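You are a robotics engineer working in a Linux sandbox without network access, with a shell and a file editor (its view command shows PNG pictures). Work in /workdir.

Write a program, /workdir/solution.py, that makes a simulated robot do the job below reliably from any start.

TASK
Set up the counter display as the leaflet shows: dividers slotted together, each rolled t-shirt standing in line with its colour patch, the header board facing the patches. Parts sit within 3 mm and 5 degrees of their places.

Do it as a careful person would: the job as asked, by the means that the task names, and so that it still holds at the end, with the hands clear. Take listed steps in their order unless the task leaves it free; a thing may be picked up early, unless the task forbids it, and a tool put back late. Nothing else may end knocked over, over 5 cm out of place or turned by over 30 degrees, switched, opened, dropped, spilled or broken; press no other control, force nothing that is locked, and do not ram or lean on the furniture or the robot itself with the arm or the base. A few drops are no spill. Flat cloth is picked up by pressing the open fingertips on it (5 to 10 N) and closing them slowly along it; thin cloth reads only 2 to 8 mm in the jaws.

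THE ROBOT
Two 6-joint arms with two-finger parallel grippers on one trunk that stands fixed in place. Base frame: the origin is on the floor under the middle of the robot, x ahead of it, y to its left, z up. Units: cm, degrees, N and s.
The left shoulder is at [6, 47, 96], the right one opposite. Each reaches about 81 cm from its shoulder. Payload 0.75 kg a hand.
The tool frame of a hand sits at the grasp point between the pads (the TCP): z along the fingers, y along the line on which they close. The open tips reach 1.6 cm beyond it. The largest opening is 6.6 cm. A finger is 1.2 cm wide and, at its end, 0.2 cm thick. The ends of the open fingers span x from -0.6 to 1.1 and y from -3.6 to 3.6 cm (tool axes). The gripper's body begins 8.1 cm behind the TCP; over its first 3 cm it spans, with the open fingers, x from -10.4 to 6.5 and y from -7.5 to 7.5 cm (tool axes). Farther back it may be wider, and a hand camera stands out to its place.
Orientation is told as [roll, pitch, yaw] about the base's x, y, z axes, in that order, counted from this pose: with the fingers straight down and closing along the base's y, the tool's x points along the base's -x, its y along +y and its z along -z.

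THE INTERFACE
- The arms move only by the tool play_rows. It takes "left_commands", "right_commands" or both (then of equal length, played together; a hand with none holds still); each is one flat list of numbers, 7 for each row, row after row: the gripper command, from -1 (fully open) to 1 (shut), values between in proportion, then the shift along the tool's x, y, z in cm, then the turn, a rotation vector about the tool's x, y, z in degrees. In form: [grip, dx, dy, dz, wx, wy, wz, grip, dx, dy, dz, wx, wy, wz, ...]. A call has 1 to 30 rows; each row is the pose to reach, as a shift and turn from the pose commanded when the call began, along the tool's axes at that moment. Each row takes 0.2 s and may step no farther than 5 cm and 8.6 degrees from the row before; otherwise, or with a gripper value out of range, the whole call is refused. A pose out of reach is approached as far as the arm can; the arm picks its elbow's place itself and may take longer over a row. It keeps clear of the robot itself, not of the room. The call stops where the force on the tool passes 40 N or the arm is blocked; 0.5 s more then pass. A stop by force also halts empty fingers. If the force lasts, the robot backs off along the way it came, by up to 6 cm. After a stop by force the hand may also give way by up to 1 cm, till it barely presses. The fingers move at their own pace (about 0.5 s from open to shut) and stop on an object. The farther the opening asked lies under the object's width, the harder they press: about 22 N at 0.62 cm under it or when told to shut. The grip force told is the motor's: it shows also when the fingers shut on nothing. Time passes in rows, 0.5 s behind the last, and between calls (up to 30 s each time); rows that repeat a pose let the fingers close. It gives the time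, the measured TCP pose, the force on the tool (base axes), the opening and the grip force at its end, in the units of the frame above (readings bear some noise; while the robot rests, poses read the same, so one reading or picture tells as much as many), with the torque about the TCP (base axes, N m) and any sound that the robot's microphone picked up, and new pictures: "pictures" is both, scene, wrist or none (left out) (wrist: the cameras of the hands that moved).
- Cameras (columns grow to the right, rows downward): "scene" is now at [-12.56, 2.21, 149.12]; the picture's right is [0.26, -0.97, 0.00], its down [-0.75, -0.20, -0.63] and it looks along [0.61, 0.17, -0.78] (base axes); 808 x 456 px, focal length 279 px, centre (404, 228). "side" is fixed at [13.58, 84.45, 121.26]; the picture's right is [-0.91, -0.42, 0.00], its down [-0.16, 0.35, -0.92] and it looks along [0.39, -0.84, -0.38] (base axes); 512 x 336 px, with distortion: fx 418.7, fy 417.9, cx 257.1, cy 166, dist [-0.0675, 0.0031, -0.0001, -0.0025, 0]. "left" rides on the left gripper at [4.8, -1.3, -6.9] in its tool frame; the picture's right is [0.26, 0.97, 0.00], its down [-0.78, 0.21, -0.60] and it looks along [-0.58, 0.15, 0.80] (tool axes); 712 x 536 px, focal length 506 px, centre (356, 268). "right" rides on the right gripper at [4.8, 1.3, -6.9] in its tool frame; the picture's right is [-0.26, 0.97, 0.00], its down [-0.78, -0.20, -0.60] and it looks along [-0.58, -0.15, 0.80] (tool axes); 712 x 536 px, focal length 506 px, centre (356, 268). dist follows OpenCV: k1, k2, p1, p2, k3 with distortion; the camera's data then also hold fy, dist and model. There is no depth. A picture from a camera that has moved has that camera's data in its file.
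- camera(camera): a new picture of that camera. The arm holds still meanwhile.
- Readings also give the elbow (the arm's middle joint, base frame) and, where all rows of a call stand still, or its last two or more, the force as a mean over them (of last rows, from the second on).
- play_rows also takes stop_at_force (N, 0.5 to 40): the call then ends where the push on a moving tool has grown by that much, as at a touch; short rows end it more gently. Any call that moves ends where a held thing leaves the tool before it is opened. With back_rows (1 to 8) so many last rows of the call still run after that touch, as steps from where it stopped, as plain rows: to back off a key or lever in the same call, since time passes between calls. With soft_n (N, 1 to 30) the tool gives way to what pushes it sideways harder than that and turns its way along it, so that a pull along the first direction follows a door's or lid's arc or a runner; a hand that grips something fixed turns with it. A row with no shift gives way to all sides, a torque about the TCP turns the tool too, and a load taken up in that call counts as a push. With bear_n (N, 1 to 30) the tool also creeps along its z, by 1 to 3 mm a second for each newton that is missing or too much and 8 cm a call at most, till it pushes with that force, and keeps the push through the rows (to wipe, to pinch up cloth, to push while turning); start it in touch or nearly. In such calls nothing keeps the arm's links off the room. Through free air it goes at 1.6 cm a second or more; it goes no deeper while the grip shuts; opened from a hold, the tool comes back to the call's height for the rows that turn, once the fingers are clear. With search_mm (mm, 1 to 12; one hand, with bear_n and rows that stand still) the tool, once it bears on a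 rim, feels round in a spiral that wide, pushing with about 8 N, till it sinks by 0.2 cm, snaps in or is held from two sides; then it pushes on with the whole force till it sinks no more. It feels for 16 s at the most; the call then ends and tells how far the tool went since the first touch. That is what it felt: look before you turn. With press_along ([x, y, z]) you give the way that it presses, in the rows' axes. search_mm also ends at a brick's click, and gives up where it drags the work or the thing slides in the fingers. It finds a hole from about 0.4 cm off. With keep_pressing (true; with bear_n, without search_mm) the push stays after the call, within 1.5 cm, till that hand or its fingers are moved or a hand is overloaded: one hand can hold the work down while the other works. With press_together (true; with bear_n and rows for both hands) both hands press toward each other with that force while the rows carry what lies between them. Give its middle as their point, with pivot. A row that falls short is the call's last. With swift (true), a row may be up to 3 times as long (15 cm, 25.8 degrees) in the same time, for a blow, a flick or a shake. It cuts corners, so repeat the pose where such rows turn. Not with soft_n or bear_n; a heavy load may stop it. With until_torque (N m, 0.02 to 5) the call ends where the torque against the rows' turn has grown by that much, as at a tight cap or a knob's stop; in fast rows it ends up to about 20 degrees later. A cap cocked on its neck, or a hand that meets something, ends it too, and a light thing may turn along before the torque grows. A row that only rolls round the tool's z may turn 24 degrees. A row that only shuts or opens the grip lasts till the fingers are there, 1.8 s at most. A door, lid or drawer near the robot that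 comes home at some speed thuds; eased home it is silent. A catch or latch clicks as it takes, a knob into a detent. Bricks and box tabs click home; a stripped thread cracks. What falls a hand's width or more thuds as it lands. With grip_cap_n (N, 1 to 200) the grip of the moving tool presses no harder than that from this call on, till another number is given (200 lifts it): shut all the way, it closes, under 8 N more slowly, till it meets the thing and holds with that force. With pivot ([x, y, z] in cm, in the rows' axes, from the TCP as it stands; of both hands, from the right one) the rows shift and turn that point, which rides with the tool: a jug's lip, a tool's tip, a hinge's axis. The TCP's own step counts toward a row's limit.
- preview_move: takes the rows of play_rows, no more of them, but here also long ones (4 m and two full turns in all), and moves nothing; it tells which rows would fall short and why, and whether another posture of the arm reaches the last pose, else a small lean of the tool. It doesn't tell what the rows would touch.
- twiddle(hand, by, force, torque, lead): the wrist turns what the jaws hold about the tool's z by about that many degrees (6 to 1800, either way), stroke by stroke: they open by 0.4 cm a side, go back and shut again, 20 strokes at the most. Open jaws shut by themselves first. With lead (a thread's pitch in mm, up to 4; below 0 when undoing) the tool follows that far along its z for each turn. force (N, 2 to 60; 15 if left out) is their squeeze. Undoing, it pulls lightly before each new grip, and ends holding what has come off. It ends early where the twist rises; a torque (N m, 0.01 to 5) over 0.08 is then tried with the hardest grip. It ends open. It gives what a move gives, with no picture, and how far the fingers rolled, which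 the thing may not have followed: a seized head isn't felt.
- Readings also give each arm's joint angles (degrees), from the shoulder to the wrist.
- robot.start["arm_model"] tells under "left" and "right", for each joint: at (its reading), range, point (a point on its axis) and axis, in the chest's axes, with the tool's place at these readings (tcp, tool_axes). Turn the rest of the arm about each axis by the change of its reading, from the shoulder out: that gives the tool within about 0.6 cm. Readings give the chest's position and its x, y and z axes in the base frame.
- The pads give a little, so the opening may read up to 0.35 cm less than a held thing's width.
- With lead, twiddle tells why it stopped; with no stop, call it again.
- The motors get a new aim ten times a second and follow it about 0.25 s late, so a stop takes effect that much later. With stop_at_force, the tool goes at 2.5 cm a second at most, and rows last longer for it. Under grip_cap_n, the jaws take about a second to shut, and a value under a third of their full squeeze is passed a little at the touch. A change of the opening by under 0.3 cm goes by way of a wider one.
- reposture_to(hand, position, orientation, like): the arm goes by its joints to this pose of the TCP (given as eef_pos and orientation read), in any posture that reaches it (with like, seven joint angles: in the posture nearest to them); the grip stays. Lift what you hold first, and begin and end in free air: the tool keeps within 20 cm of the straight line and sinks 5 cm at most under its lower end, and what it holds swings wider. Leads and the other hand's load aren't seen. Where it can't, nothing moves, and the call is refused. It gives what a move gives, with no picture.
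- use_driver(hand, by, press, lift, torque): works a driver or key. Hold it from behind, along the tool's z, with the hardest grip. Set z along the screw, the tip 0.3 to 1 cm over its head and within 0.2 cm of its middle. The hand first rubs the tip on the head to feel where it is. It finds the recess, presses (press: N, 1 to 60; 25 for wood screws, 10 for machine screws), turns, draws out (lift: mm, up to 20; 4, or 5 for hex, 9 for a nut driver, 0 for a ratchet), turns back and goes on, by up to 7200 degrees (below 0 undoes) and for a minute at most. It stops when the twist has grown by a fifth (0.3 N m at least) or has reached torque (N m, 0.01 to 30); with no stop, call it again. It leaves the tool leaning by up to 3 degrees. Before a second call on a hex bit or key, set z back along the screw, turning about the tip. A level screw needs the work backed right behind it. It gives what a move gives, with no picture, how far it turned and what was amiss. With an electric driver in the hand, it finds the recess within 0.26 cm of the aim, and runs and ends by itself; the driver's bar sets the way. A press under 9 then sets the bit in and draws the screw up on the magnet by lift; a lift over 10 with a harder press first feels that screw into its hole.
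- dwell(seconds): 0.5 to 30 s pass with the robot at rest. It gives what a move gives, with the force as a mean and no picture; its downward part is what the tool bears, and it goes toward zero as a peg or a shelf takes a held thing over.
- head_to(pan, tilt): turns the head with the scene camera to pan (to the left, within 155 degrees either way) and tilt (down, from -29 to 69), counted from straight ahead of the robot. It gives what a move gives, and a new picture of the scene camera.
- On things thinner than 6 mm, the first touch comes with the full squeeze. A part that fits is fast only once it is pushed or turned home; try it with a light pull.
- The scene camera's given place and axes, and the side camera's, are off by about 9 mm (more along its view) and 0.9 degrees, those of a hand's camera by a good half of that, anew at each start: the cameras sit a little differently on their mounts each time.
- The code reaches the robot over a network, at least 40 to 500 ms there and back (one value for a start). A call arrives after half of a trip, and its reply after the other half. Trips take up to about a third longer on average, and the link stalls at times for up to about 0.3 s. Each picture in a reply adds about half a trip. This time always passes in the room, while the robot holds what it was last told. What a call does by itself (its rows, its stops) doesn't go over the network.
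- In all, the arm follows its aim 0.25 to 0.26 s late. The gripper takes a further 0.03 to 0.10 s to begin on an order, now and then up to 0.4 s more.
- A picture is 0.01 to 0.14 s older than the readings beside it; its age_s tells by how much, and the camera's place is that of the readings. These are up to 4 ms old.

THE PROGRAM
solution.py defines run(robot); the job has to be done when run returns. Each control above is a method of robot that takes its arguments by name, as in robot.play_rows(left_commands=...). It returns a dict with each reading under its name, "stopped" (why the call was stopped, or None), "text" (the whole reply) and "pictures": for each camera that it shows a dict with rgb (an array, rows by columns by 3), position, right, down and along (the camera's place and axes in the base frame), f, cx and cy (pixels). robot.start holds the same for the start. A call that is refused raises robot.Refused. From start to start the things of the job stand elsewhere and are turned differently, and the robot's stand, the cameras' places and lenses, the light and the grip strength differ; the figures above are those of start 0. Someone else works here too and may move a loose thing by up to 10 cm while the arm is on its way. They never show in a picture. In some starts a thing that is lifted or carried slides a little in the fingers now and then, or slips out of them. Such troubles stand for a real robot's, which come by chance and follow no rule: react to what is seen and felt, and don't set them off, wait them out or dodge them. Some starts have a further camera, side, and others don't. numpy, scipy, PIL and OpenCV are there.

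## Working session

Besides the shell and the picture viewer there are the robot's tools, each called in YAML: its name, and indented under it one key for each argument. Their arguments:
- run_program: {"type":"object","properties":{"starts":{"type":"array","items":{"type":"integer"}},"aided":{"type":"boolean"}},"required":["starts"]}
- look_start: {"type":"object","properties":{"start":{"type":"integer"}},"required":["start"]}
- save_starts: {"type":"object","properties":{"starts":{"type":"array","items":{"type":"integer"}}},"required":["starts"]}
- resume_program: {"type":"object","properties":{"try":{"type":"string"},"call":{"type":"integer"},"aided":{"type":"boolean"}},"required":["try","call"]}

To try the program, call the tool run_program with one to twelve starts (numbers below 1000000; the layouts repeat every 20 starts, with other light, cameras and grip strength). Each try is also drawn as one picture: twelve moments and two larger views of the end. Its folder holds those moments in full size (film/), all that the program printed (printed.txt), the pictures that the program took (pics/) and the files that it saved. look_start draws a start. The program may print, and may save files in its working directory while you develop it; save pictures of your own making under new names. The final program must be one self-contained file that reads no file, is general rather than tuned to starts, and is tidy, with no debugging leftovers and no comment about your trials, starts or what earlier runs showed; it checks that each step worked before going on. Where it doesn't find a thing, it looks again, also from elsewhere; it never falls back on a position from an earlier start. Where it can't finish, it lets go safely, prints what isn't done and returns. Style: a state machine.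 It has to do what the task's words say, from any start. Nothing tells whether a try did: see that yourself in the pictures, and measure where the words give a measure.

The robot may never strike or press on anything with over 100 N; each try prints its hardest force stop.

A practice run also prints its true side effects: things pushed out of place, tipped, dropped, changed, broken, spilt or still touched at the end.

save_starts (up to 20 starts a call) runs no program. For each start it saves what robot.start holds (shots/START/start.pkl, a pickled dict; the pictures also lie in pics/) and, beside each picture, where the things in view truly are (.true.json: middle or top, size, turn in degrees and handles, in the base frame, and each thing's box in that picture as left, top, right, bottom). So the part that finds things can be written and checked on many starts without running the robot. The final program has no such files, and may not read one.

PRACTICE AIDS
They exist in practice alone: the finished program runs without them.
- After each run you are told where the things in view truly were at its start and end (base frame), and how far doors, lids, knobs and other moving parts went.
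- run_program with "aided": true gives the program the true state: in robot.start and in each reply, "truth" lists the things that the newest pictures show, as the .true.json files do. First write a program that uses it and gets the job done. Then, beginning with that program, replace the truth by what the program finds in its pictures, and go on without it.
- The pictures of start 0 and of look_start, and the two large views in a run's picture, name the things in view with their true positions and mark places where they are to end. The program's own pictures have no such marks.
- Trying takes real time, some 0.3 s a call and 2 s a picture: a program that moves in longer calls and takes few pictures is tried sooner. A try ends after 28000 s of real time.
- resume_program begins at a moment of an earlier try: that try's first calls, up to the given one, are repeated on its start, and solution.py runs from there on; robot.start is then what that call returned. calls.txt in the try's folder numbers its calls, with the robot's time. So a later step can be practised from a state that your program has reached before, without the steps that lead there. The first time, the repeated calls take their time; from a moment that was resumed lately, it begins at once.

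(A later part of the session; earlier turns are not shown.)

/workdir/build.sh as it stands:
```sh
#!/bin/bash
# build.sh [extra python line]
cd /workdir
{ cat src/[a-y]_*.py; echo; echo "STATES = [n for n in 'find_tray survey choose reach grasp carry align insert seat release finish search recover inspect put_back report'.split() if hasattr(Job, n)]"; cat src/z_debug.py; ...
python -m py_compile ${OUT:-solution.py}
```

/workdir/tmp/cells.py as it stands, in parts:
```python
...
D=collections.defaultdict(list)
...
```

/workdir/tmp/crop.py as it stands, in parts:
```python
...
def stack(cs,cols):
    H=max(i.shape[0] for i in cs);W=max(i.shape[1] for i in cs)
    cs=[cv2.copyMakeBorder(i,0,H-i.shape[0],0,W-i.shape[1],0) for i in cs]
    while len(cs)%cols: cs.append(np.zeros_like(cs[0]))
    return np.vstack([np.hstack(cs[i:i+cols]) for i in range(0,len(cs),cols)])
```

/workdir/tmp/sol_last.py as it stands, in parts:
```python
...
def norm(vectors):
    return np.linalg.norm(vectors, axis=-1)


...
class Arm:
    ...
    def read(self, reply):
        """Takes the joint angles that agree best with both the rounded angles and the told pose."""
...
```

```bash
cd /workdir; cat tmp/cells.py; grep -h "inspected" runs/017*/trace.txt | head -70; grep -h SETBACK runs/017*/trace.txt runs/014*/trace.txt
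```

```text
import re,glob,sys,collections,numpy as np
np.set_printoptions(precision=2,suppress=True,linewidth=200)
def vec(s): return np.array(s.split(),float)
D=collections.defaultdict(list)
for f in sorted(glob.glob('runs/'+sys.argv[1]+'/trace.txt')):
    L=open(f).read().split('\n'); tray=None; cur=None
    for l in L:
        m=re.search(r'tray \[(.*?)\]',l)
        if m: tray=vec(m[1])
        if '== plan' in l:
            cur=None
            m=re.search(r'plan (\S+) t-\d \[(.*?)\] -> \[(.*?)\].*tilt (\d+)',l)
            if m:
                t=vec(m[3])-tray
                if abs(t[0])<8 and abs(t[1])<10: cur=dict(cell=(round((t[0]+.2)/5.3),round(t[1]/5.3-.5)),arm=m[1],tilt=int(m[4]),seat=[],looks=[])
        elif cur is not None:
            if ' down 4.37' in l: cur['d1']=vec(re.search(r'part \[(.*?)\]',l)[1])
            if ' down -0.10' in l: cur['d2']=vec(re.search(r'part \[(.*?)\]',l)[1])
            if ' seat [' in l: cur['seat'].append(vec(re.search(r'\[(.*?)\]',l)[1]))
            if ' placed ' in l:
                cur['p']=vec(re.findall(r'\[(.*?)\]',l)[-1]); cur['mid']=cur['p'][:2]+4.5*np.radians([cur['p'][4],-cur['p'][3]]); D[cur['cell']].append(cur); cur=None
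for c in sorted(D,key=lambda c:(-c[1],-c[0])):
    v=D[c]; d1=np.array([x['d1'] for x in v]); d2=np.array([x['d2'] for x in v]); s=np.array([x['seat'][-1][:2] for x in v]); p=np.array([x['p'] for x in v]); mid=np.array([x['mid'] for x in v])
    print(c,len(v),v[0]['arm'][0],v[0]['tilt'],'tilt1',d1[:,3:5].mean(0),'d2',d2[:,:2].mean(0),d2[:,:2].std(0),'seat',s.mean(0),s.std(0),'mid',mid.mean(0),mid.std(0),'mid-seat sd',(mid-s).std(0),'tilt',p[:,3:5].mean(0),'max %.2f'%np.linalg.norm(mid,axis=1).max())
 81 inspected [[0.08 0.13] [0.09 0.18]]
165 inspected [[0.05 0.97] [0.06 0.79] [0.09 0.17]]
463 inspected [[0.16 0.34] [0.06 0.10] [0.12 0.11] [0.12 0.27] [0.04 0.28] [0.15 0.20] [0.05 0.70] [0.09 0.17] [0.15 0.24] [0.17 0.28] [0.11 0.20] [0.11 0.21]]
497 inspected [[0.13 0.67]]
 83 inspected [[0.09 0.51] [0.06 0.15]]
164 inspected [[0.03 0.19] [0.03 0.15] [0.06 0.33]]
466 inspected [[0.16 0.82] [0.14 0.42] [0.14 0.31] [0.09 0.41] [0.15 0.32] [0.21 0.39] [0.19 0.29] [0.07 0.17] [0.03 0.15] [0.14 0.18] [0.09 0.17] [0.17 0.17]]
499 inspected [[0.12 0.21]]
 84 inspected [[0.05 0.30] [0.06 0.10]]
164 inspected [[0.05 0.35] [0.07 0.08] [0.05 0.30]]
427 inspected [[0.13 0.32] [0.13 0.46] [0.16 0.30] [0.18 0.62] [0.19 0.32] [0.08 0.39] [0.16 0.69] [0.07 0.38] [0.07 0.13] [0.08 0.36] [0.11 0.13] [0.07 0.13]]
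459 inspected [[0.11 0.08]]
 82 inspected [[0.10 0.64] [0.09 0.40]]
167 inspected [[0.04 0.31] [0.04 1.19] [0.07 0.17]]
433 inspected [[0.09 0.26] [0.06 0.53] [0.16 0.19] [0.06 0.19] [0.08 0.60] [0.10 0.49] [0.17 0.52] [0.05 0.26] [0.03 0.10] [0.12 0.16] [0.12 0.34] [0.13 0.18]]
467 inspected [[0.14 0.27]]
 83 inspected [[0.08 0.72] [0.09 0.30]]
169 inspected [[0.04 0.66] [0.11 0.45] [0.07 0.33]]
481 inspected [[0.13 0.73] [0.05 0.27] [0.14 0.17] [0.20 0.37] [0.18 0.16] [0.08 0.38] [0.27 0.42] [0.10 0.21] [0.11 0.19] [0.15 0.26] [0.09 0.24] [0.03 0.06]]
512 inspected [[0.11 0.25]]
 83 inspected [[0.05 0.49] [0.05 0.18]]
180 inspected [[0.04 0.06] [0.04 0.19] [0.05 0.31]]
461 inspected [[0.13 0.82] [0.05 0.40] [0.04 0.40] [0.12 0.40] [0.07 0.22] [0.12 0.36] [0.22 0.28] [0.21 0.05] [0.05 0.19] [0.14 0.24] [0.03 0.17] [0.11 0.19]]
493 inspected [[0.08 0.27]]
 82 inspected [[0.08 0.11] [0.06 0.24]]
165 inspected [[0.06 0.05] [0.06 0.07] [0.04 0.13]]
435 inspected [[0.07 0.32] [0.02 0.43] [0.09 0.23] [0.04 0.37] [0.04 0.24] [0.15 0.43] [0.10 0.75] [0.11 0.40] [0.11 0.13] [0.08 0.49] [0.10 0.12] [0.09 0.09]]
466 inspected [[0.13 0.27]]
 82 inspected [[0.06 0.51] [0.06 0.15]]
164 inspected [[0.04 0.19] [0.06 0.37] [0.11 0.10]]
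461 inspected [[0.09 0.34] [0.10 0.49] [0.13 0.21] [0.13 0.18] [0.14 0.39] [0.07 0.05] [0.16 0.25] [0.12 0.61] [0.17 0.11] [0.07 0.14] [0.16 0.20] [0.08 0.16]]
497 inspected [[0.12 0.21]]
 82 inspected [[0.03 0.16] [0.08 0.14]]
170 inspected [[0.06 1.13] [0.07 1.25] [0.12 0.25]]
438 inspected [[0.11 0.32] [0.11 0.31] [0.08 0.13] [0.07 0.14] [0.11 0.17] [0.07 0.32] [0.05 0.41] [0.07 0.38] [0.11 0.37] [0.13 0.39] [0.07 0.28] [0.13 0.27]]
470 inspected [[0.10 0.07]]
 81 inspected [[0.13 0.14] [0.05 0.10]]
167 inspected [[0.04 0.49] [0.05 1.56] [0.09 0.27]]
480 inspected [[0.08 0.22] [0.04 0.34] [0.09 0.36] [0.07 0.41] [0.06 0.30] [0.10 0.13] [0.13 0.55] [0.11 0.46] [0.16 0.50] [0.19 0.59] [0.12 0.21] [0.08 0.27]]
517 inspected [[0.16 0.94]]
110 inspected [[0.09 0.57] [0.09 0.08]]
196 inspected [[0.04 0.97] [0.04 0.91] [0.07 0.34]]
498 inspected [[0.11 0.44] [0.03 0.05] [0.09 0.21] [0.13 0.42] [0.06 0.27] [0.19 0.05] [0.20 0.35] [0.02 0.97] [0.07 0.18] [0.14 0.45] [0.07 0.24] [0.06 0.06]]
554 inspected [[0.17 0.47]]
 80 inspected [[0.07 0.33] [0.06 0.21]]
163 inspected [[0.04 0.28] [0.06 0.41] [0.05 0.27]]
416 inspected [[0.04 0.59] [0.14 0.27] [0.08 0.21] [0.06 0.24] [0.13 0.24] [0.09 0.32] [0.08 0.15] [0.12 0.44] [0.08 0.18] [0.08 0.53] [0.16 0.16] [0.13 0.13]]
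450 inspected [[0.09 0.19]]
261 SETBACK t-shirt at (5.1, 2.6) in the tray stopped in row 10 (left hand): the held thing left the tool; the commanded pose is now the measured one
312 SETBACK t-shirt at (5.1, 7.9) in the tray it is 0.23 cm and 0.8 degrees off
352 SETBACK t-shirt at (5.1, -2.6) in the tray it is 0.26 cm and 0.8 degrees off
335 SETBACK t-shirt at (5.1, -2.6) in the tray it is 0.23 cm and 0.8 degrees off
370 SETBACK t-shirt at (5.1, -2.6) in the tray it is 0.26 cm and 0.9 degrees off
370 SETBACK t-shirt at (5.1, -2.6) in the tray no part is found that can be brought there
124 SETBACK short divider at (-0.2, 0.0) in the tray the part catches on its way in
347 SETBACK t-shirt at (5.1, -2.6) in the tray it is 0.34 cm and 0.8 degrees off
335 SETBACK t-shirt at (-0.2, -2.6) in the tray stopped in row 10 (right hand): the held thing left the tool; the commanded pose is now the measured one
243 SETBACK t-shirt at (-5.5, 7.9) in the tray stopped in row 14 (right hand): the held thing left the tool; the commanded pose is now the measured one
274 SETBACK t-shirt at (-5.5, 7.9) in the tray stopped in row 10 (right hand): the held thing left the tool; the commanded pose is now the measured one
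519 SETBACK header board at (7.8, 0.0) in the tray it is 0.26 cm and 0.8 degrees off
297 SETBACK t-shirt at (5.1, 2.6) in the tray it is 0.24 cm and 0.0 degrees off
297 SETBACK t-shirt at (5.1, 2.6) in the tray no part is found that can be brought there
376 SETBACK t-shirt at (-0.2, -2.6) in the tray the part catches on its way in
127 SETBACK short divider at (-0.2, -5.3) in the tray no part is found that can be brought there
401 SETBACK t-shirt at (5.1, -2.6) in the tray stopped in row 9 (right hand): the held thing left the tool; the commanded pose is now the measured one
 32 SETBACK long divider at (2.4, 0.0) in the tray stopped in row 16 (left hand): the held thing left the tool; the commanded pose is now the measured one
 83 SETBACK long divider at (-2.9, 0.0) in the tray no part is found that can be brought there
110 SETBACK long divider at (-2.9, 0.0) in the tray no part is found that can be brought there
135 SETBACK long divider at (-2.9, 0.0) in the tray no part is found that can be brought there
175 SETBACK long divider at (-2.9, 0.0) in the tray the part does not get over its place
178 SETBACK long divider at (-2.9, 0.0) in the tray this grip no longer suits the place
204 SETBACK long divider at (-2.9, 0.0) in the tray the part does not get over its place
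261 SETBACK t-shirt at (-5.5, 7.9) in the tray it is 0.23 cm and 0.3 degrees off
134 SETBACK short divider at (-0.2, -5.3) in the tray stopped in row 13 (left hand): the held thing left the tool; the commanded pose is now the measured one
331 SETBACK t-shirt at (-0.2, 2.6) in the tray it is 0.23 cm and 0.4 degrees off
352 SETBACK t-shirt at (-5.5, 2.6) in the tray stopped in row 9 (right hand): the held thing left the tool; the commanded pose is now the measured one
404 SETBACK t-shirt at (5.1, -2.6) in the tray stopped in row 9 (right hand): the held thing left the tool; the commanded pose is now the measured one
422 SETBACK t-shirt at (-5.5, 7.9) in the tray it is 0.23 cm and 0.2 degrees off
201 SETBACK t-shirt at (-0.2, 7.9) in the tray stopped in row 9 (right hand): the held thing left the tool; the commanded pose is now the measured one
335 SETBACK t-shirt at (5.1, -2.6) in the tray it is 0.32 cm and 0.9 degrees off
371 SETBACK t-shirt at (5.1, 2.6) in the tray it is 0.23 cm and 0.4 degrees off
371 SETBACK t-shirt at (5.1, 2.6) in the tray no part is found that can be brought there
 31 SETBACK long divider at (2.4, 0.0) in the tray stopped in row 10 (left hand): the held thing left the tool; the commanded pose is now the measured one
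 68 SETBACK long divider at (2.4, 0.0) in the tray stopped in row 16 (left hand): the held thing left the tool; the commanded pose is now the measured one
100 SETBACK long divider at (2.4, 0.0) in the tray a part is not where it was
151 SETBACK long divider at (-2.9, 0.0) in the tray no part is found that can be brought there
178 SETBACK long divider at (-2.9, 0.0) in the tray no part is found that can be brought there
203 SETBACK long divider at (-2.9, 0.0) in the tray no part is found that can be brought there
228 SETBACK long divider at (-2.9, 0.0) in the tray no part is found that can be brought there
253 SETBACK long divider at (-2.9, 0.0) in the tray no part is found that can be brought there
278 SETBACK long divider at (-2.9, 0.0) in the tray no part is found that can be brought there
 34 SETBACK long divider at (2.4, 0.0) in the tray the part is not seen over the tray
 47 SETBACK long divider at (2.4, 0.0) in the tray this grip no longer suits the place
 54 SETBACK long divider at (2.4, 0.0) in the tray no part is found that can be brought there
 80 SETBACK long divider at (2.4, 0.0) in the tray no part is found that can be brought there
103 SETBACK long divider at (2.4, 0.0) in the tray no part is found that can be brought there
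126 SETBACK long divider at (2.4, 0.0) in the tray no part is found that can be brought there
```

```bash
cd /workdir; ls runs/017_start70; cat runs/017_start70/printed.txt | head -60; python tmp/cells.py '01[47]*' | tail -30
```

```text
calls.txt
film
film.png
log.pkl
ov
pics
printed.txt
solution.py
st
trace.txt
short divider at (-0.2, 0.0) in the tray: the part catches on its way in
t-shirt at (5.1, -2.6) in the tray: it is 0.34 cm and 0.8 degrees off
calls 493 done 18 cpu 685
(1, 1) 22 l 16 tilt1 [0.2  0.39] d2 [ 0.11 -0.07] [0.1  0.06] seat [ 0.01 -0.03] [0.07 0.05] mid [ 0.   -0.04] [0.1  0.05] mid-seat sd [0.05 0.03] tilt [-0.39 -0.36] max 0.21
(0, 1) 21 l 8 tilt1 [-0.28 -0.38] d2 [0.01 0.01] [0.09 0.07] seat [ 0.02 -0.  ] [0.05 0.05] mid [ 0.04 -0.01] [0.06 0.05] mid-seat sd [0.03 0.04] tilt [-0.22 -0.37] max 0.14
(-1, 1) 23 r 40 tilt1 [-0.11  0.07] d2 [0.   0.04] [0.09 0.08] seat [0.01 0.01] [0.06 0.06] mid [0.03 0.04] [0.07 0.09] mid-seat sd [0.04 0.05] tilt [0.02 0.11] max 0.24
(1, 0) 21 l 36 tilt1 [0.3  0.11] d2 [ 0.08 -0.03] [0.12 0.07] seat [ 0.02 -0.  ] [0.07 0.05] mid [0.01 0.02] [0.08 0.08] mid-seat sd [0.05 0.06] tilt [-0.33 -0.16] max 0.21
(0, 0) 22 r 36 tilt1 [-0.4   0.37] d2 [0.02 0.03] [0.09 0.11] seat [ 0.01 -0.01] [0.07 0.06] mid [0.01 0.02] [0.08 0.07] mid-seat sd [0.08 0.03] tilt [0.02 0.08] max 0.23
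(-1, 0) 21 r 32 tilt1 [-0.49  0.44] d2 [0.08 0.1 ] [0.09 0.12] seat [0.   0.02] [0.06 0.05] mid [-0.03  0.03] [0.06 0.08] mid-seat sd [0.05 0.07] tilt [ 0.14 -0.07] max 0.18
(1, -1) 25 r 40 tilt1 [ 0.25 -0.28] d2 [0.11 0.08] [0.1 0.1] seat [-0.   -0.01] [0.06 0.06] mid [-0.06 -0.05] [0.09 0.12] mid-seat sd [0.08 0.08] tilt [ 0.28 -0.27] max 0.34
(0, -1) 21 r 28 tilt1 [-0.29  0.28] d2 [0.04 0.03] [0.11 0.08] seat [ 0.01 -0.  ] [0.06 0.05] mid [0.04 0.03] [0.06 0.05] mid-seat sd [0.05 0.04] tilt [0.03 0.15] max 0.21
(-1, -1) 21 r 20 tilt1 [-0.24  0.14] d2 [0.08 0.11] [0.1  0.09] seat [0.01 0.03] [0.07 0.06] mid [0.03 0.01] [0.09 0.05] mid-seat sd [0.04 0.06] tilt [ 0.16 -0.03] max 0.17
(1, -2) 21 r 28 tilt1 [-0.15  0.11] d2 [0.04 0.06] [0.08 0.08] seat [0.02 0.02] [0.06 0.06] mid [0.01 0.06] [0.08 0.08] mid-seat sd [0.07 0.06] tilt [ 0.12 -0.02] max 0.18
(0, -2) 21 r 20 tilt1 [-0.22  0.22] d2 [0.06 0.08] [0.1  0.09] seat [0.02 0.01] [0.05 0.06] mid [0.01 0.04] [0.07 0.06] mid-seat sd [0.04 0.04] tilt [ 0.23 -0.14] max 0.16
(-1, -2) 21 r 20 tilt1 [-0.14  0.14] d2 [0.04 0.04] [0.1  0.09] seat [ 0.03 -0.  ] [0.07 0.06] mid [0.03 0.05] [0.06 0.06] mid-seat sd [0.06 0.04] tilt [ 0.21 -0.03] max 0.17
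```

```bash
cd /workdir; cat dev/st.py; grep -n -B32 -A6 "no part is found" runs/017_start69/trace.txt | cut -c1-260
```

```text
"""Helpers: a saved state of a run with the current code, and the run's views."""
import sys,glob,time; sys.path.insert(0,'/workdir/dev')
from replay import *
g=load(); globals().update({k:v for k,v in g.items() if not k.startswith('__')}); G=g
def state(d,call=None):
    fs=sorted(glob.glob(d+'/st/*.pkl')); f=[f for f in fs if call is None or int(f[-7:-4])<=call][-1]
    job,s=g['_load'](f,None)
    for p in job.places:
        vars(p).pop('aim',None); vars(p).setdefault('catches',0)
    if hasattr(job,'ground'): job.planner.ground=job.ground
    for a in job.arms: a.forearm=forearm_shape()
    return job
def views(d,job,lo,hi=10**6):
    fk=Fake(d); out=[]
    for (i,c) in sorted(fk.files):
        if lo<=i<=hi and c in('left','right'):
            r=fk.reply(i)
            for a in job.arms: a.read(r)
            v=View(r['pictures'][c],job.arms[c=='right'],job.arms); v.call=i; out.append(v)
    return out
420-342  look 342 r cam 0.00 t-2*:0.77/56 [-0.05 0.03 0.03 -0.06 -0.67 0.04] 0.4s
421-343   settle [0.03 0.11 0.03 0.22 -0.04 0.00] [0.02 0.15 -0.27 0.13 -0.06 0.01] [-1.00 1.00 1.00 -1.00 -1.00 1.00]
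422-345  look 345 l cam 0.00 tr:0.91/736 t-2*:0.80/56 [0.01 -0.00 0.12 0.01 -1.31 -0.00] 1.0s
423-345 down 4.37 [True True] lag -0.04 part [0.01 -0.09 -0.08 0.58 -1.00 0.07] tray [51.63 4.11 75.28] 0.06 w 4.24
424-347  look 347 l cam 0.00 tr:0.91/692 t-2*:0.85/26 [-0.20 0.00 0.13 -0.00 -1.59 0.00] 1.0s
425-347 down -0.10 [True True] lag 0.26 part [0.13 0.03 0.21 0.87 -1.17 -0.14] tray [51.64 4.11 75.28] 0.08 w 4.24
426-347 seat [0.13 0.03 0.00] 0.16
427-348 seat [0.02 -0.00 0.00] 0.02
428-348 seat [0.02 -0.00 0.00] 0.02
429-348 seat [0.02 -0.00 0.00] 0.02
430-352  look 352 l cam 0.00 tr:0.92/737 t-2:0.91/47 [-0.09 -0.15 -0.04 0.56 -0.59 0.00] 1.0s
431-352  look 351 r cam 0.01 tr:0.93/46 t-2:0.95/40 [0.02 -0.02 0.03 -0.06 0.08 -0.00] 0.6s
432-352 placed t-shirt [True True] [0.24 0.95] [-0.05 -0.17 0.01 0.58 -0.75 -0.07]
433-352 == plan right t-2 [41.76 -29.06 75.30] -> [51.43 1.46 75.88] cost 4.46 tilt 32 grip [-0.33 0.00 8.19] yaw [80.00 40.07] str [34.31 55.38] q 17 122 50 38; 50 59 -7 38;
434-353  look 353 r cam 0.02 tr:0.82/528 sh:0.58/12 t-2:0.98/49 t-0:0.38/37 t-0:0.59/29 [-0.01 0.00 -0.00 0.04 0.05 -0.00] 1.8s
435-354   settle [0.10 -0.00 -0.05 0.13 -0.10 0.23] [-0.12 0.25 -0.20 0.21 0.12 -0.52] [1.00 1.00 -1.00 1.00 -1.00 -1.00]
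436-357 carry -> align t=1468 w 4.21
437-358  look 358 l cam 0.00 tr:0.91/712 t-2*:0.92/83 [-0.14 -0.04 0.10 -0.16 -0.65 0.11] 0.9s
438-359  look 359 r cam 0.00 tr:0.78/27 t-2*:0.71/59 [-0.00 -0.02 0.03 0.26 0.37 -0.16] 0.3s
439-360   settle [-0.01 0.07 0.17 0.15 0.01 0.07] [0.01 -0.03 -0.22 0.18 0.14 -0.12] [-1.00 1.00 1.00 -0.99 -1.00 1.00]
440-362  look 362 l cam 0.00 tr:0.91/700 t-2*:0.87/60 [0.03 -0.00 -0.10 0.01 0.37 -0.01] 0.9s
441-362 down 4.37 [True True] lag 0.09 part [-0.02 0.00 0.07 -0.26 0.21 -0.02] tray [51.63 4.12 75.28] 0.08 w 4.21
442-364  look 364 l cam 0.00 tr:0.93/651 t-2*:0.83/29 [0.02 -0.00 -0.02 0.01 0.14 -0.00] 1.0s
443-364 down -0.10 [True True] lag 0.18 part [0.14 -0.01 0.17 -0.26 -0.24 0.09] tray [51.63 4.11 75.28] 0.10 w 4.21
444-364 seat [0.14 -0.01 0.00] 0.08
445-365 seat [0.17 0.28 0.00] 0.14
446-366 seat [-0.10 -0.08 0.00] 0.06
447-366 seat [-0.10 -0.08 0.00] 0.06
448-370  look 370 l cam 0.00 tr:0.92/732 t-2:0.84/51 [0.03 0.02 0.01 -0.18 0.21 -0.00] 0.9s
449-370  look 369 r cam 0.00 tr:0.77/93 sh:0.42/45 t-2:0.98/42 [0.05 -0.05 -0.06 0.17 0.06 -0.00] 1.1s
450-370 placed t-shirt [True True] [0.10 0.28] [-0.01 -0.10 0.01 -0.05 0.28 -0.09]
451-370 SETBACK t-shirt at (5.1, -2.6) in the tray it is 0.26 cm and 0.9 degrees off
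452:370 SETBACK t-shirt at (5.1, -2.6) in the tray no part is found that can be brought there
453-370 choose -> search t=1500 w 6.59
454-372  look 372 l cam 0.00 tr:0.91/731 1.1s
455-373  look 373 l cam 0.01 tr:0.97/376 1.2s
456-374 STAND BY right 58 moved
457-375  look 375 l cam 0.00 tr:0.97/494 1.2s
458-376  look 376 l cam 0.01 tr:0.91/735 sh:0.42/12 1.7s
```

```bash
cd /workdir; sed -n 372,420p runs/017_start69/trace.txt | cut -c1-230; echo; grep -n "t-2" runs/017_start70/trace.txt | head -3; awk '$1>=325 && $1<=365' runs/017_start70/trace.txt | cut -c1-230
```

```text
292 seat [0.09 -0.07 0.00] 0.25
292 seat [0.09 -0.07 0.00] 0.25
296  look 296 l cam 0.00 tr:0.91/751 t-1:0.87/52 [-0.01 0.09 -0.13 -0.48 -0.10 -0.00] 0.7s
296  look 295 r cam 0.01 tr:0.98/44 t-1:1.00/34 [0.08 -0.05 -0.11 0.30 0.39 -0.00] 0.5s
296 placed t-shirt [True True] [0.17 0.22] [0.16 -0.03 0.02 -0.15 0.16 0.16]
296 == plan right t-1 [51.77 -29.03 75.29] -> [46.12 6.76 75.88] cost 4.51 tilt 32 grip [-0.33 0.00 8.19] yaw [70.00 40.09] str [42.34 56.36] q 28 103 44 40; 52 54 -12 42;
297  look 297 r cam 0.04 tr:0.87/159 sh:0.50/16 t-1:1.00/46 [-0.03 -0.01 -0.00 0.04 0.04 -0.00] 1.3s
298   settle [-0.01 0.03 -0.02 -0.24 0.23 -0.07] [0.14 0.04 -0.16 -0.55 0.08 0.71] [1.00 1.00 -1.00 1.00 -1.00 -1.00]
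302 carry -> align t=1283 w 4.24
303  look 303 l cam 0.00 tr:0.91/714 t-1*:0.85/81 [-0.14 -0.02 0.01 -0.14 -0.93 0.08] 0.9s
304  look 304 r cam 0.01 tr:0.88/40 t-1*:0.81/57 [-0.01 -0.03 0.08 0.44 0.03 -0.27] 0.5s
305   settle [0.00 -0.25 -0.20 -0.21 0.02 -0.14] [-0.09 -0.39 1.07 -0.21 -0.48 0.20] [-1.00 1.00 1.00 -1.00 -1.00 1.00]
306   settle [-0.05 -0.06 0.01 -0.28 -0.08 -0.06] [0.08 -0.05 0.04 -0.30 0.22 0.17] [-1.00 -1.00 1.00 -1.00 -1.00 1.00]
308  look 308 l cam 0.00 tr:0.93/648 t-1*:0.88/58 [0.07 0.00 -0.07 -0.01 1.00 0.01] 0.7s
308 down 4.37 [True True] lag -0.33 part [-0.32 -0.29 -0.39 -1.27 1.13 -0.12] tray [51.62 4.11 75.28] 0.09 w 4.24
310  look 310 l cam 0.00 tr:0.93/535 t-1*:0.90/29 [-0.07 0.00 0.05 -0.01 -0.52 0.01] 0.8s
310 down -0.10 [True True] lag 0.22 part [0.19 0.11 0.20 0.33 -0.64 -0.07] tray [51.62 4.11 75.28] 0.11 w 4.24
310 seat [0.19 0.11 0.00] 0.12
311 seat [-0.09 -0.14 0.00] 0.04
312 seat [-0.01 0.04 0.00] 0.05
312 seat [-0.01 0.04 0.00] 0.05
316  look 316 l cam 0.00 tr:0.94/720 t-1:0.92/53 [-0.03 -0.09 -0.03 0.03 0.10 -0.00] 0.8s
316  look 315 r cam 0.02 tr:0.95/57 t-1:1.00/43 [0.00 0.01 -0.00 0.18 -0.00 -0.00] 0.7s
316 placed t-shirt [True True] [0.06 0.11] [-0.03 -0.04 0.01 0.11 0.04 0.11]
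316 == plan right t-2 [51.81 -36.84 75.26] -> [56.72 1.48 75.88] cost 6.10 tilt 36 grip [-0.40 0.00 8.17] yaw [60.00 40.12] str [39.27 57.70] q 24 111 55 38; 57 47 -4 39;
318  look 318 r cam 0.01 tr:0.71/138 t-2:1.00/47 t-0:0.15/20 [-0.01 -0.01 0.00 0.07 0.04 -0.00] 1.1s
319   settle [-0.08 0.06 -0.04 0.18 -0.13 -0.14] [0.03 -0.08 0.38 0.68 -0.26 -0.56] [1.00 1.00 -1.00 1.00 -1.00 -1.00]
323 carry -> align t=1352 w 4.21
324  look 324 l cam 0.00 tr:0.92/764 t-2*:0.86/83 [-0.10 -0.02 0.07 -0.01 0.27 0.01] 1.1s
325  look 325 r cam 0.02 t-2*:0.76/55 [-0.02 0.12 -0.02 -0.68 -0.21 0.49] 0.4s
326   settle [-0.03 -0.06 -0.09 -0.07 0.10 0.11] [-0.04 -0.10 0.32 0.14 -0.11 -0.20] [1.00 1.00 1.00 -1.00 -1.00 1.00]
328  look 328 l cam 0.00 tr:0.93/736 t-2*:0.78/54 [0.02 -0.00 0.06 0.02 -0.89 -0.00] 1.1s
328 down 4.37 [True True] lag -0.03 part [-0.04 -0.03 -0.06 0.45 -0.71 0.13] tray [51.63 4.11 75.28] 0.07 w 4.21
330  look 330 l cam 0.00 tr:0.91/688 t-2*:0.76/25 [-0.09 -0.00 0.12 0.01 -0.95 0.01] 0.9s
330 down -0.10 [True True] lag 0.14 part [0.03 0.17 0.10 0.78 -0.64 0.11] tray [51.63 4.11 75.28] 0.07 w 4.21
330 seat [0.03 0.17 -0.00] 0.04
331 seat [-0.04 -0.03 0.00] 0.27
331 seat [-0.04 -0.03 0.00] 0.27
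331 seat [-0.04 -0.03 0.00] 0.27
335  look 335 l cam 0.00 tr:0.92/737 t-2:0.94/47 [-0.11 -0.05 -0.22 0.45 -0.89 -0.00] 0.9s
335  look 334 r cam 0.01 tr:0.96/46 t-2:0.98/41 [0.07 -0.06 -0.02 0.06 0.27 0.00] 0.6s
335 placed t-shirt [True True] [0.23 0.84] [-0.08 -0.14 0.02 0.67 -0.51 -0.01]
335 SETBACK t-shirt at (5.1, -2.6) in the tray it is 0.23 cm and 0.8 degrees off
335 == plan right t-2 [56.64 1.33 75.90] -> [56.73 1.47 75.88] cost 6.52 tilt 36 grip [-0.40 0.00 8.17] yaw [50.05 40.06] str [57.23 57.71] q 56 50 8 37; 57 47 -4 39;
336  look 336 r cam 0.01 tr:0.94/36 t-2:0.94/47 [-0.01 -0.02 -0.01 0.04 0.12 0.00] 0.7s
337   settle [0.09 -0.09 -0.11 -0.23 -0.09 0.05] [-0.07 0.16 -0.15 -0.19 0.07 -0.07] [1.00 1.00 -1.00 -1.00 1.00 1.00]
340 carry -> align t=1402 w 4.24
341  look 341 l cam 0.00 tr:0.92/764 t-2*:0.81/83 [0.11 -0.04 -0.09 -0.02 2.20 0.02] 1.0s
342  look 342 r cam 0.00 t-2*:0.77/56 [-0.05 0.03 0.03 -0.06 -0.67 0.04] 0.4s

402:327 == plan right t-2 [52.21 -36.49 75.03] -> [57.12 1.84 75.63] cost 6.31 tilt 40 grip [-0.48 0.00 8.14] yaw [70.00 40.22] str [41.33 56.93] q 29 105 55 49; 56 51 -5 34;
403:329  look 329 r cam 0.00 tr:0.74/148 t-0:0.50/12 t-2:0.96/52 t-1:0.60/25 [0.01 0.04 0.00 0.03 0.03 -0.00] 1.2s
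406:335  look 335 l cam 0.00 tr:0.91/694 t-2*:0.77/83 [0.04 -0.04 -0.08 -0.05 1.17 0.04] 0.8s
327  look 327 l cam 0.00 tr:0.93/646 t-1:0.96/53 [-0.06 -0.07 -0.04 -0.09 -0.09 -0.00] 0.8s
327  look 326 r cam 0.01 tr:0.95/85 t-1:1.00/52 [-0.02 0.03 0.03 0.14 -0.13 -0.00] 0.7s
327 placed t-shirt [True True] [0.10 0.33] [-0.08 0.01 0.01 0.21 -0.25 -0.09]
327 == plan right t-2 [52.21 -36.49 75.03] -> [57.12 1.84 75.63] cost 6.31 tilt 40 grip [-0.48 0.00 8.14] yaw [70.00 40.22] str [41.33 56.93] q 29 105 55 49; 56 51 -5 34;
329  look 329 r cam 0.00 tr:0.74/148 t-0:0.50/12 t-2:0.96/52 t-1:0.60/25 [0.01 0.04 0.00 0.03 0.03 -0.00] 1.2s
330   settle [0.07 -0.03 -0.03 0.08 -0.01 -0.11] [-0.06 0.13 -0.12 0.11 0.02 -0.03] [1.00 1.00 -1.00 1.00 -1.00 -1.00]
334 carry -> align t=1394 w 4.26
335  look 335 l cam 0.00 tr:0.91/694 t-2*:0.77/83 [0.04 -0.04 -0.08 -0.05 1.17 0.04] 0.8s
336  look 336 r cam 0.02 t-2*:0.79/62 [-0.07 0.00 0.08 -0.15 -0.20 0.13] 0.5s
337   settle [-0.06 0.01 0.07 0.04 -0.04 0.08] [0.03 -0.18 0.23 0.05 -0.11 -0.08] [1.00 1.00 1.00 -1.00 -1.00 1.00]
339  look 339 l cam 0.00 tr:0.90/664 t-2*:0.80/55 [-0.00 -0.00 0.00 0.03 -1.89 -0.00] 1.0s
339 down 4.37 [True True] lag 0.13 part [-0.00 0.03 0.05 1.32 -1.58 0.17] tray [52.04 4.47 75.03] 0.23 w 4.26
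341  look 341 l cam 0.00 tr:0.91/584 t-2*:0.77/26 [-0.10 0.00 0.23 0.01 -1.04 -0.00] 0.9s
341 down -0.10 [True True] lag 0.08 part [0.22 0.28 0.03 0.96 -0.88 -0.01] tray [52.04 4.46 75.03] 0.23 w 4.26
341 seat [0.22 0.28 -0.00] -0.02
342 seat [-0.18 -0.06 -0.00] -0.05
343 seat [0.03 -0.11 -0.00] -0.04
343 seat [0.03 -0.11 -0.00] -0.04
347  look 347 l cam 0.00 tr:0.91/665 t-2:0.81/47 [-0.07 -0.14 -0.03 0.85 -0.70 -0.00] 0.9s
347  look 346 r cam 0.01 tr:0.93/54 sh:0.05/21 t-2:0.92/48 [-0.03 -0.02 0.04 -0.39 -0.07 -0.00] 0.9s
347 placed t-shirt [True True] [0.34 0.80] [-0.08 -0.28 -0.04 0.44 -0.67 0.01]
347 SETBACK t-shirt at (5.1, -2.6) in the tray it is 0.34 cm and 0.8 degrees off
347 == plan right t-2 [57.06 1.56 75.59] -> [57.14 1.83 75.63] cost 6.72 tilt 40 grip [-0.48 0.00 8.14] yaw [60.23 40.22] str [57.00 56.94] q 56 51 22 37; 56 51 -5 34;
348  look 348 r cam 0.00 tr:0.84/45 t-2:0.79/52 [0.01 0.08 0.01 0.17 0.15 0.00] 0.8s
349   settle [0.07 -0.00 -0.16 -0.10 -0.06 -0.28] [0.05 0.22 -0.14 -0.42 -0.19 0.50] [1.00 1.00 -1.00 -1.00 1.00 1.00]
352 carry -> align t=1451 w 4.24
353  look 353 l cam 0.00 tr:0.91/692 t-2*:0.83/84 [0.13 -0.03 -0.15 -0.01 1.61 0.02] 0.9s
354  look 354 r cam 0.01 t-2*:0.79/57 [-0.07 0.09 0.05 -0.56 -0.16 0.50] 0.4s
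355   settle [-0.07 0.11 0.10 -0.10 -0.22 0.16] [0.15 -0.03 -0.08 -0.25 0.03 0.04] [1.00 1.00 1.00 -1.00 -1.00 1.00]
357  look 357 l cam 0.00 tr:0.89/664 t-2*:0.71/55 [-0.04 -0.00 0.04 0.03 -1.67 -0.00] 0.9s
357 down 4.37 [True True] lag 0.06 part [0.08 0.12 -0.01 0.96 -1.35 0.11] tray [52.04 4.47 75.03] 0.20 w 4.24
359  look 359 l cam 0.00 tr:0.91/585 t-2*:0.71/28 [-0.04 -0.00 0.13 0.01 -0.72 0.00] 1.0s
359 down -0.10 [True True] lag 0.27 part [0.24 0.20 0.22 0.79 -0.88 -0.06] tray [52.04 4.47 75.03] 0.21 w 4.24
359 seat [0.24 0.20 0.00] 0.17
360 seat [-0.09 0.05 -0.00] -0.05
360 seat [-0.09 0.05 -0.00] -0.05
360 seat [-0.09 0.05 -0.00] -0.05
364  look 364 l cam 0.00 tr:0.90/664 t-2:0.85/46 [-0.04 -0.07 0.00 0.20 -0.35 -0.00] 0.8s
364  look 363 r cam 0.01 tr:0.96/50 sh:0.06/18 t-2:0.98/49 [-0.02 -0.00 0.02 -0.09 0.07 -0.00] 0.8s
364 placed t-shirt [True True] [0.20 0.59] [-0.16 -0.03 -0.03 0.34 -0.48 0.24]
364 == plan right t-2 [42.18 -36.50 75.06] -> [51.84 1.81 75.63] cost 4.33 tilt 32 grip [-0.33 0.00 8.19] yaw [70.00 40.20] str [32.33 55.80] q 14 127 51 41; 51 57 -7 41;
365  look 365 r cam 0.02 tr:0.83/490 t-0:0.54/28 t-0:0.23/26 t-2:0.98/55 [-0.02 -0.02 0.01 0.10 0.06 -0.00] 2.7s
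```

```bash
cd /workdir; cat dev/replay.py | head -70; python - <<'E'
import cv2,numpy as np
ims=[]
for n in (335,339,341,347):
    im=cv2.imread('runs/017_start70/ov/%03d.jpg'%n); print(im.shape); ims.append(im)
cv2.imwrite('tmp/m.png',np.vstack([np.hstack(ims[:2]),np.hstack(ims[2:])]))
E
```

```text
import sys,pickle,os,cv2,subprocess,numpy as np
sys.path[:0]=['/workdir/tmp']
np.set_printoptions(precision=2,suppress=True,linewidth=220)
def picfiles(d,log=None):
    import glob
    log=log or pickle.load(open(d+'/log.pkl','rb'))[1]; out={}
    for c in ('left','right','scene','side'):
        fs=sorted(glob.glob(f'{d}/pics/*_{c}.png'),key=lambda f:int(os.path.basename(f).split('_')[0]))
        calls=[i+1 for i,l in enumerate(log) if c in l[2]['pictures']]
        out.update({(i,c):f for i,f in zip(calls[::-1],fs[::-1])})
    return out
class End(BaseException): pass
class Fake:
    class Refused(Exception): pass
    def __init__(s,d,upto=None): s.d=d; s.start,s.log=pickle.load(open(d+'/log.pkl','rb')); s.i=0; s.upto=upto or len(s.log); s.files=picfiles(d,s.log)
    def reply(s,i):
        r=dict(s.log[i-1][2]); r['pictures']={c:{**p,'rgb':cv2.imread(s.files[i,c])[:,:,::-1]} for c,p in r['pictures'].items()}; return r
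    def __getattr__(s,n):
        def f(**k):
            if s.i>=s.upto: raise End()
            s.i+=1; o=s.log[s.i-1]
            if o[0]!=n or set(o[1])!=set(k) or o[1].get('pictures')!=k.get('pictures'): print('diverged at',s.i,n,list(k),o[0],list(o[1])); raise End()
            return s.reply(s.i)
        return f
def load(extra='',src=None):
    g={'__name__':'sol'}
    if src is None:
        src='/workdir/tmp/sol_%d.py'%os.getpid(); subprocess.run(['/workdir/build.sh',extra],env={**os.environ,'OUT':src}); txt=open(src).read(); os.remove(src)
        open('/workdir/tmp/sol_last.py','w').write(txt); src='/workdir/tmp/sol_last.py'
    else: txt=open(src).read()
    exec(compile(txt,src,'exec'),g); g['_DIR']='/workdir/tmp/rp'; os.makedirs(g['_DIR'],exist_ok=True); return g
def replay(d,upto=None,extra='',src=None):
    g=load(extra,src); f=Fake(d,upto)
    try: g['run'](f)
    except End: pass
    return g,f
if __name__=='__main__':
    g,f=replay(sys.argv[1],int(sys.argv[2]) if len(sys.argv)>2 else None); print('\n'.join(g['_OUT']))
(536, 712, 3)
(536, 712, 3)
(536, 712, 3)
(536, 712, 3)
```

View /workdir/tmp/m.png

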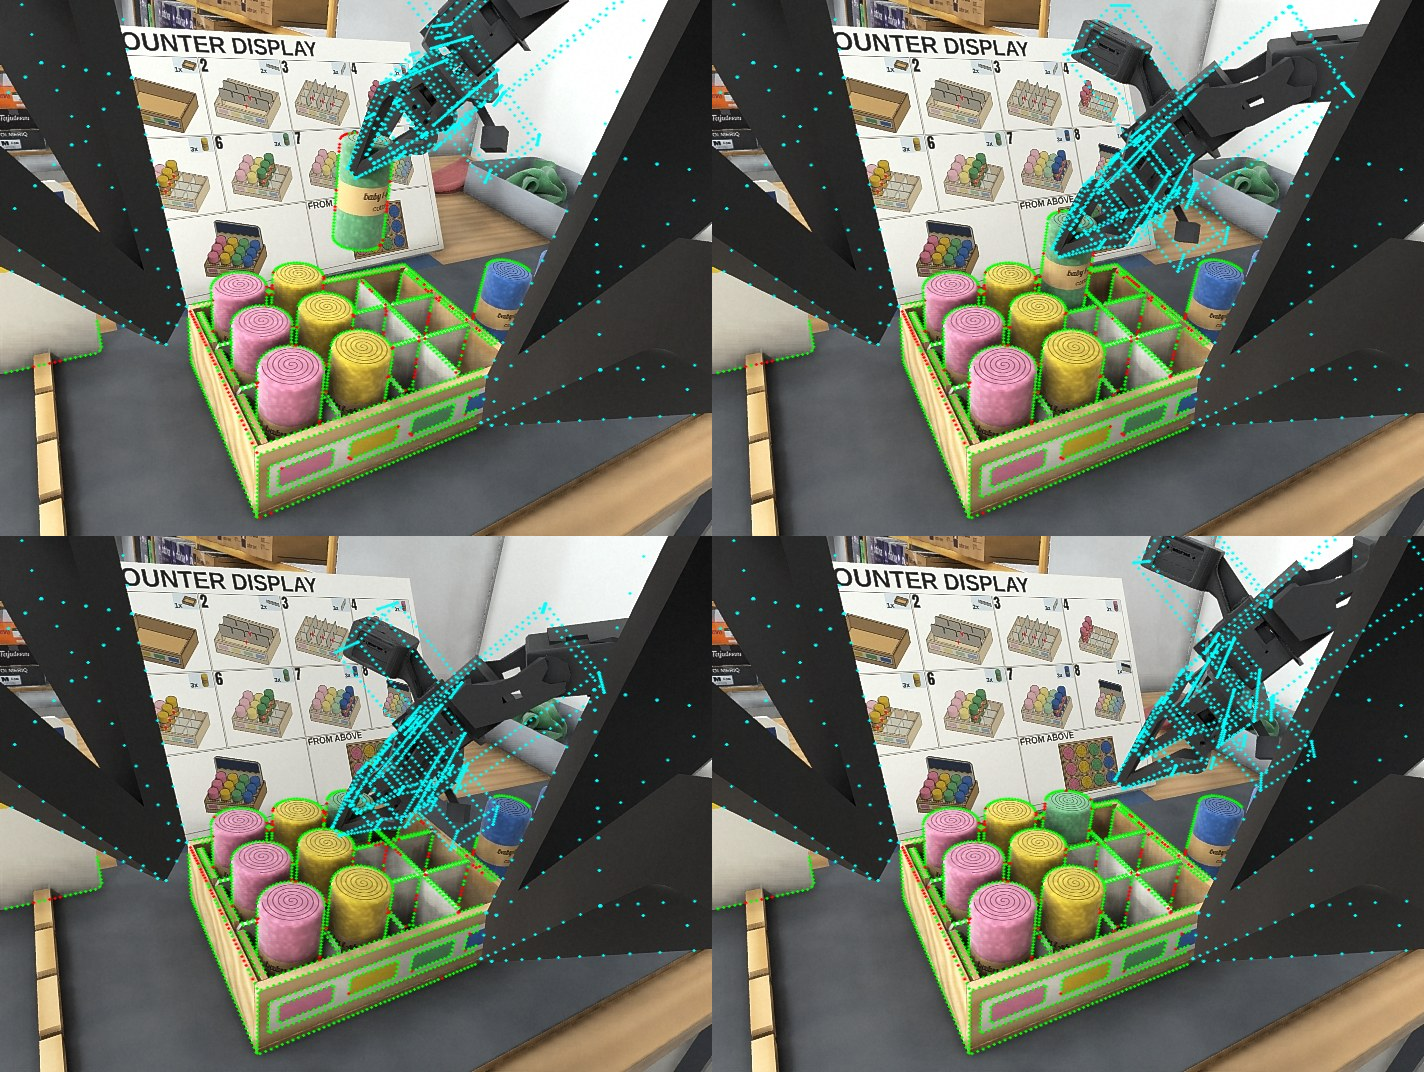

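```bash
cd /workdir; cat > tmp/cells2.py <<'E'
import re,glob,sys,collections,numpy as np
np.set_printoptions(precision=2,suppress=True,linewidth=200)
exec(open('tmp/cells.py').read().split('for c in sorted')[0])
V=[x for c in D for x in D[c]]
def lean(v): return np.radians([v[4],-v[3]])
t2=np.array([lean(x['d2']) for x in V]); t1=np.array([lean(x['d1']) for x in V]); s=np.array([x['seat'][-1][:2] for x in V]); top=np.array([x['p'][:2]+9*lean(x['p']) for x in V]); tp=np.array([lean(x['p']) for x in V])
print(len(V),'tilt sd deg',np.degrees(t1.std(0)),np.degrees(t2.std(0)),np.degrees(tp.std(0)))
for name,A in (('seat',[s]),('seat,t2',[s,t2]),('seat,t1',[s,t1]),('seat,t1,t2',[s,t1,t2])):
    M=np.stack([a.ravel() for a in A],1); k=np.linalg.lstsq(M,top.ravel(),rcond=None)[0]; print(name,k,'resid %.3f'%(top.ravel()-M@k).std(),'top sd %.3f'%top.std())
for c in sorted(D,key=lambda c:(-c[1],-c[0])):
    T=np.array([x['p'][:2]+9*lean(x['p']) for x in D[c]]); print(c,T.mean(0),T.std(0),np.sort(np.linalg.norm(T,axis=1))[-4:], np.degrees(np.array([lean(x['d2']) for x in D[c]]).mean(0)))
E
python tmp/cells2.py '01[47]*'
```

```text
260 tilt sd deg [0.46 0.46] [0.34 0.35] [0.29 0.29]
seat [0.84] resid 0.069 top sd 0.086
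seat,t2 [0.9  5.23] resid 0.060 top sd 0.086
seat,t1 [0.81 2.57] resid 0.066 top sd 0.086
seat,t1,t2 [0.87 2.73 5.38] resid 0.056 top sd 0.086
(1, 1) [-0.03 -0.01] [0.1  0.05] [0.18 0.18 0.19 0.22] [-0.55  0.38]
(0, 1) [0.02 0.01] [0.06 0.05] [0.1  0.12 0.13 0.13] [ 0.05 -0.04]
(-1, 1) [0.03 0.04] [0.07 0.09] [0.17 0.19 0.21 0.25] [0.19 0.2 ]
(1, 0) [0.   0.05] [0.08 0.09] [0.19 0.2  0.22 0.22] [-0.14  0.31]
(0, 0) [0.01 0.01] [0.08 0.07] [0.15 0.18 0.19 0.21] [0.07 0.04]
(-1, 0) [-0.03  0.02] [0.06 0.09] [0.15 0.16 0.18 0.19] [-0.22 -0.18]
(1, -1) [-0.08 -0.07] [0.11 0.14] [0.31 0.32 0.39 0.4 ] [-0.45 -0.38]
(0, -1) [0.05 0.02] [0.07 0.06] [0.13 0.13 0.16 0.21] [-0.02 -0.  ]
(-1, -1) [0.03 0.  ] [0.08 0.05] [0.13 0.14 0.16 0.18] [-0.24 -0.2 ]
(1, -2) [0.01 0.05] [0.09 0.09] [0.16 0.16 0.17 0.2 ] [-0.02 -0.09]
(0, -2) [-0.    0.02] [0.07 0.05] [0.12 0.13 0.13 0.15] [-0.18 -0.18]
(-1, -2) [0.03 0.03] [0.06 0.05] [0.12 0.15 0.15 0.18] [-0.05 -0.07]
```

```bash
cd /workdir; for d in runs/017_start{65,69,74,75}; do grep -B9 "placed header" $d/trace.txt | cut -c1-200; echo; done; grep -h "placed .*divider" runs/017*/trace.txt | awk '{print $7,$8}' | tr -d '[]' | sort -n | tail -5
```

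```text
481 down 1.50 [True True] lag -0.26 part [-0.02 0.04 -0.27 0.01 0.02 -0.22] tray [51.52 3.83 74.81] -0.40 w 0.23
483  look 483 r cam 0.00 tr:0.94/598 he*:0.96/81 [0.13 -0.04 -0.05 0.20 0.36 -0.04] 0.7s
483 down -0.05 [True True] lag -0.02 part [0.14 0.02 -0.05 0.01 0.15 0.14] tray [51.52 3.83 74.81] -0.39 w 0.22
483 seat [0.14 0.02 -0.00] -0.07
483 seat [0.14 0.02 -0.00] -0.07
483 seat [0.14 0.02 -0.00] -0.07
483 seat [0.14 0.02 -0.00] -0.07
487  look 487 r cam 0.00 tr:0.92/598 he:0.96/123 [-0.02 0.04 -0.06 -0.27 0.33 -0.24] 0.7s
487  look 486 l cam 0.01 he:0.94/116 [0.01 -0.02 0.02 0.01 -0.23 0.04] 0.3s
487 placed header board [True True] [0.23 0.36] [0.13 0.04 -0.14 -0.25 0.25 -0.06]

496 down 1.50 [True True] lag -0.15 part [-0.04 -0.07 -0.17 -0.07 0.10 -0.03] tray [51.61 4.16 75.28] 0.08 w 0.19
498  look 498 r cam 0.00 tr:0.91/586 sh:0.62/13 he*:0.89/88 [-0.10 -0.02 0.09 0.04 -0.56 -0.09] 0.8s
498 down -0.05 [True True] lag 0.18 part [0.06 -0.10 0.10 -0.39 0.17 0.24] tray [51.60 4.16 75.28] 0.09 w 0.19
498 seat [0.06 -0.10 0.00] 0.13
498 seat [0.06 -0.10 0.00] 0.13
498 seat [0.06 -0.10 0.00] 0.13
498 seat [0.06 -0.10 0.00] 0.13
502  look 502 r cam 0.00 tr:0.91/586 sh:0.54/13 he:0.93/119 [-0.01 -0.07 -0.17 -0.09 0.02 -0.13] 1.1s
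502  look 501 l cam 0.00 he:0.94/102 [0.01 0.03 -0.01 -0.02 0.07 -0.07] 0.3s
502 placed header board [True True] [0.18 0.56] [0.06 -0.14 -0.13 -0.50 0.26 0.04]

501 down 1.50 [True True] lag -0.12 part [0.07 0.05 -0.21 -0.48 0.02 0.14] tray [52.07 4.49 75.27] 0.33 w 0.21
503  look 503 r cam 0.00 tr:0.95/579 he*:0.98/90 [0.05 -0.03 0.07 0.06 -0.21 -0.09] 0.8s
503 down -0.05 [True True] lag -0.05 part [0.04 0.03 -0.11 -0.23 0.17 0.08] tray [52.07 4.50 75.27] 0.36 w 0.21
503 seat [0.04 0.03 -0.00] -0.10
503 seat [0.04 0.03 -0.00] -0.10
503 seat [0.04 0.03 -0.00] -0.10
503 seat [0.04 0.03 -0.00] -0.10
507  look 507 r cam 0.00 tr:0.95/579 he:0.97/119 [0.02 -0.01 -0.00 -0.03 0.71 -0.05] 0.8s
507  look 506 l cam 0.02 he:0.94/139 [0.08 -0.04 0.05 0.13 -0.58 0.15] 0.3s
507 placed header board [True True] [0.21 0.38] [0.14 -0.02 -0.11 -0.13 0.31 0.18]

513 down 1.50 [True True] lag -0.34 part [-0.02 -0.08 -0.36 -0.07 -0.03 0.13] tray [51.12 4.26 75.25] 0.31 w 0.22
515  look 515 r cam 0.00 tr:0.92/609 he*:0.93/84 t-0:0.43/30 [-0.01 -0.04 -0.02 0.07 -0.18 -0.13] 1.3s
515 down -0.05 [True True] lag -0.05 part [0.03 -0.03 -0.10 -0.25 0.08 -0.01] tray [51.10 4.27 75.25] 0.34 w 0.22
515 seat [0.03 -0.03 -0.00] -0.10
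515 seat [0.03 -0.03 -0.00] -0.10
515 seat [0.03 -0.03 -0.00] -0.10
515 seat [0.03 -0.03 -0.00] -0.10
519  look 519 r cam 0.00 tr:0.89/609 he:0.96/113 t-0:0.57/30 [0.01 -0.04 -0.11 0.02 0.54 -0.24] 0.8s
519  look 518 l cam 0.02 he:0.96/135 [-0.02 -0.02 0.01 0.30 0.17 0.45] 0.4s
519 placed header board [True True] [0.30 0.83] [0.02 -0.09 -0.24 0.07 0.79 0.21]
--
538  look 538 r cam 0.00 tr:0.90/609 sh:0.62/13 he*:0.99/84 t-0:0.57/30 [0.08 -0.04 -0.05 0.09 0.34 -0.14] 0.8s
538 down -0.05 [True True] lag 0.43 part [0.31 0.16 0.33 0.09 -0.52 -0.02] tray [51.05 4.31 75.25] 0.49 w 0.22
538 seat [0.31 0.16 0.00] 0.38
540  look 540 r cam 0.00 tr:0.91/609 he*:1.00/82 t-0:0.53/30 [-0.02 -0.05 -0.00 0.11 0.03 -0.16] 1.3s
540 seat [0.27 0.19 -0.00] -0.12
540 seat [0.27 0.19 -0.00] -0.12
540 seat [0.27 0.19 -0.00] -0.12
544  look 544 r cam 0.00 tr:0.91/609 he:0.96/114 [0.01 -0.07 -0.17 -0.14 0.65 -0.21] 0.7s
544  look 543 l cam 0.02 he:0.92/132 [-0.21 -0.17 0.10 0.18 0.14 0.23] 0.3s
544 placed header board [True True] [0.28 0.53] [0.07 -0.05 -0.23 -0.02 0.52 0.11]

0.13 0.08
0.13 0.18
0.13 0.18
0.13 0.29
0.14 1.06
```

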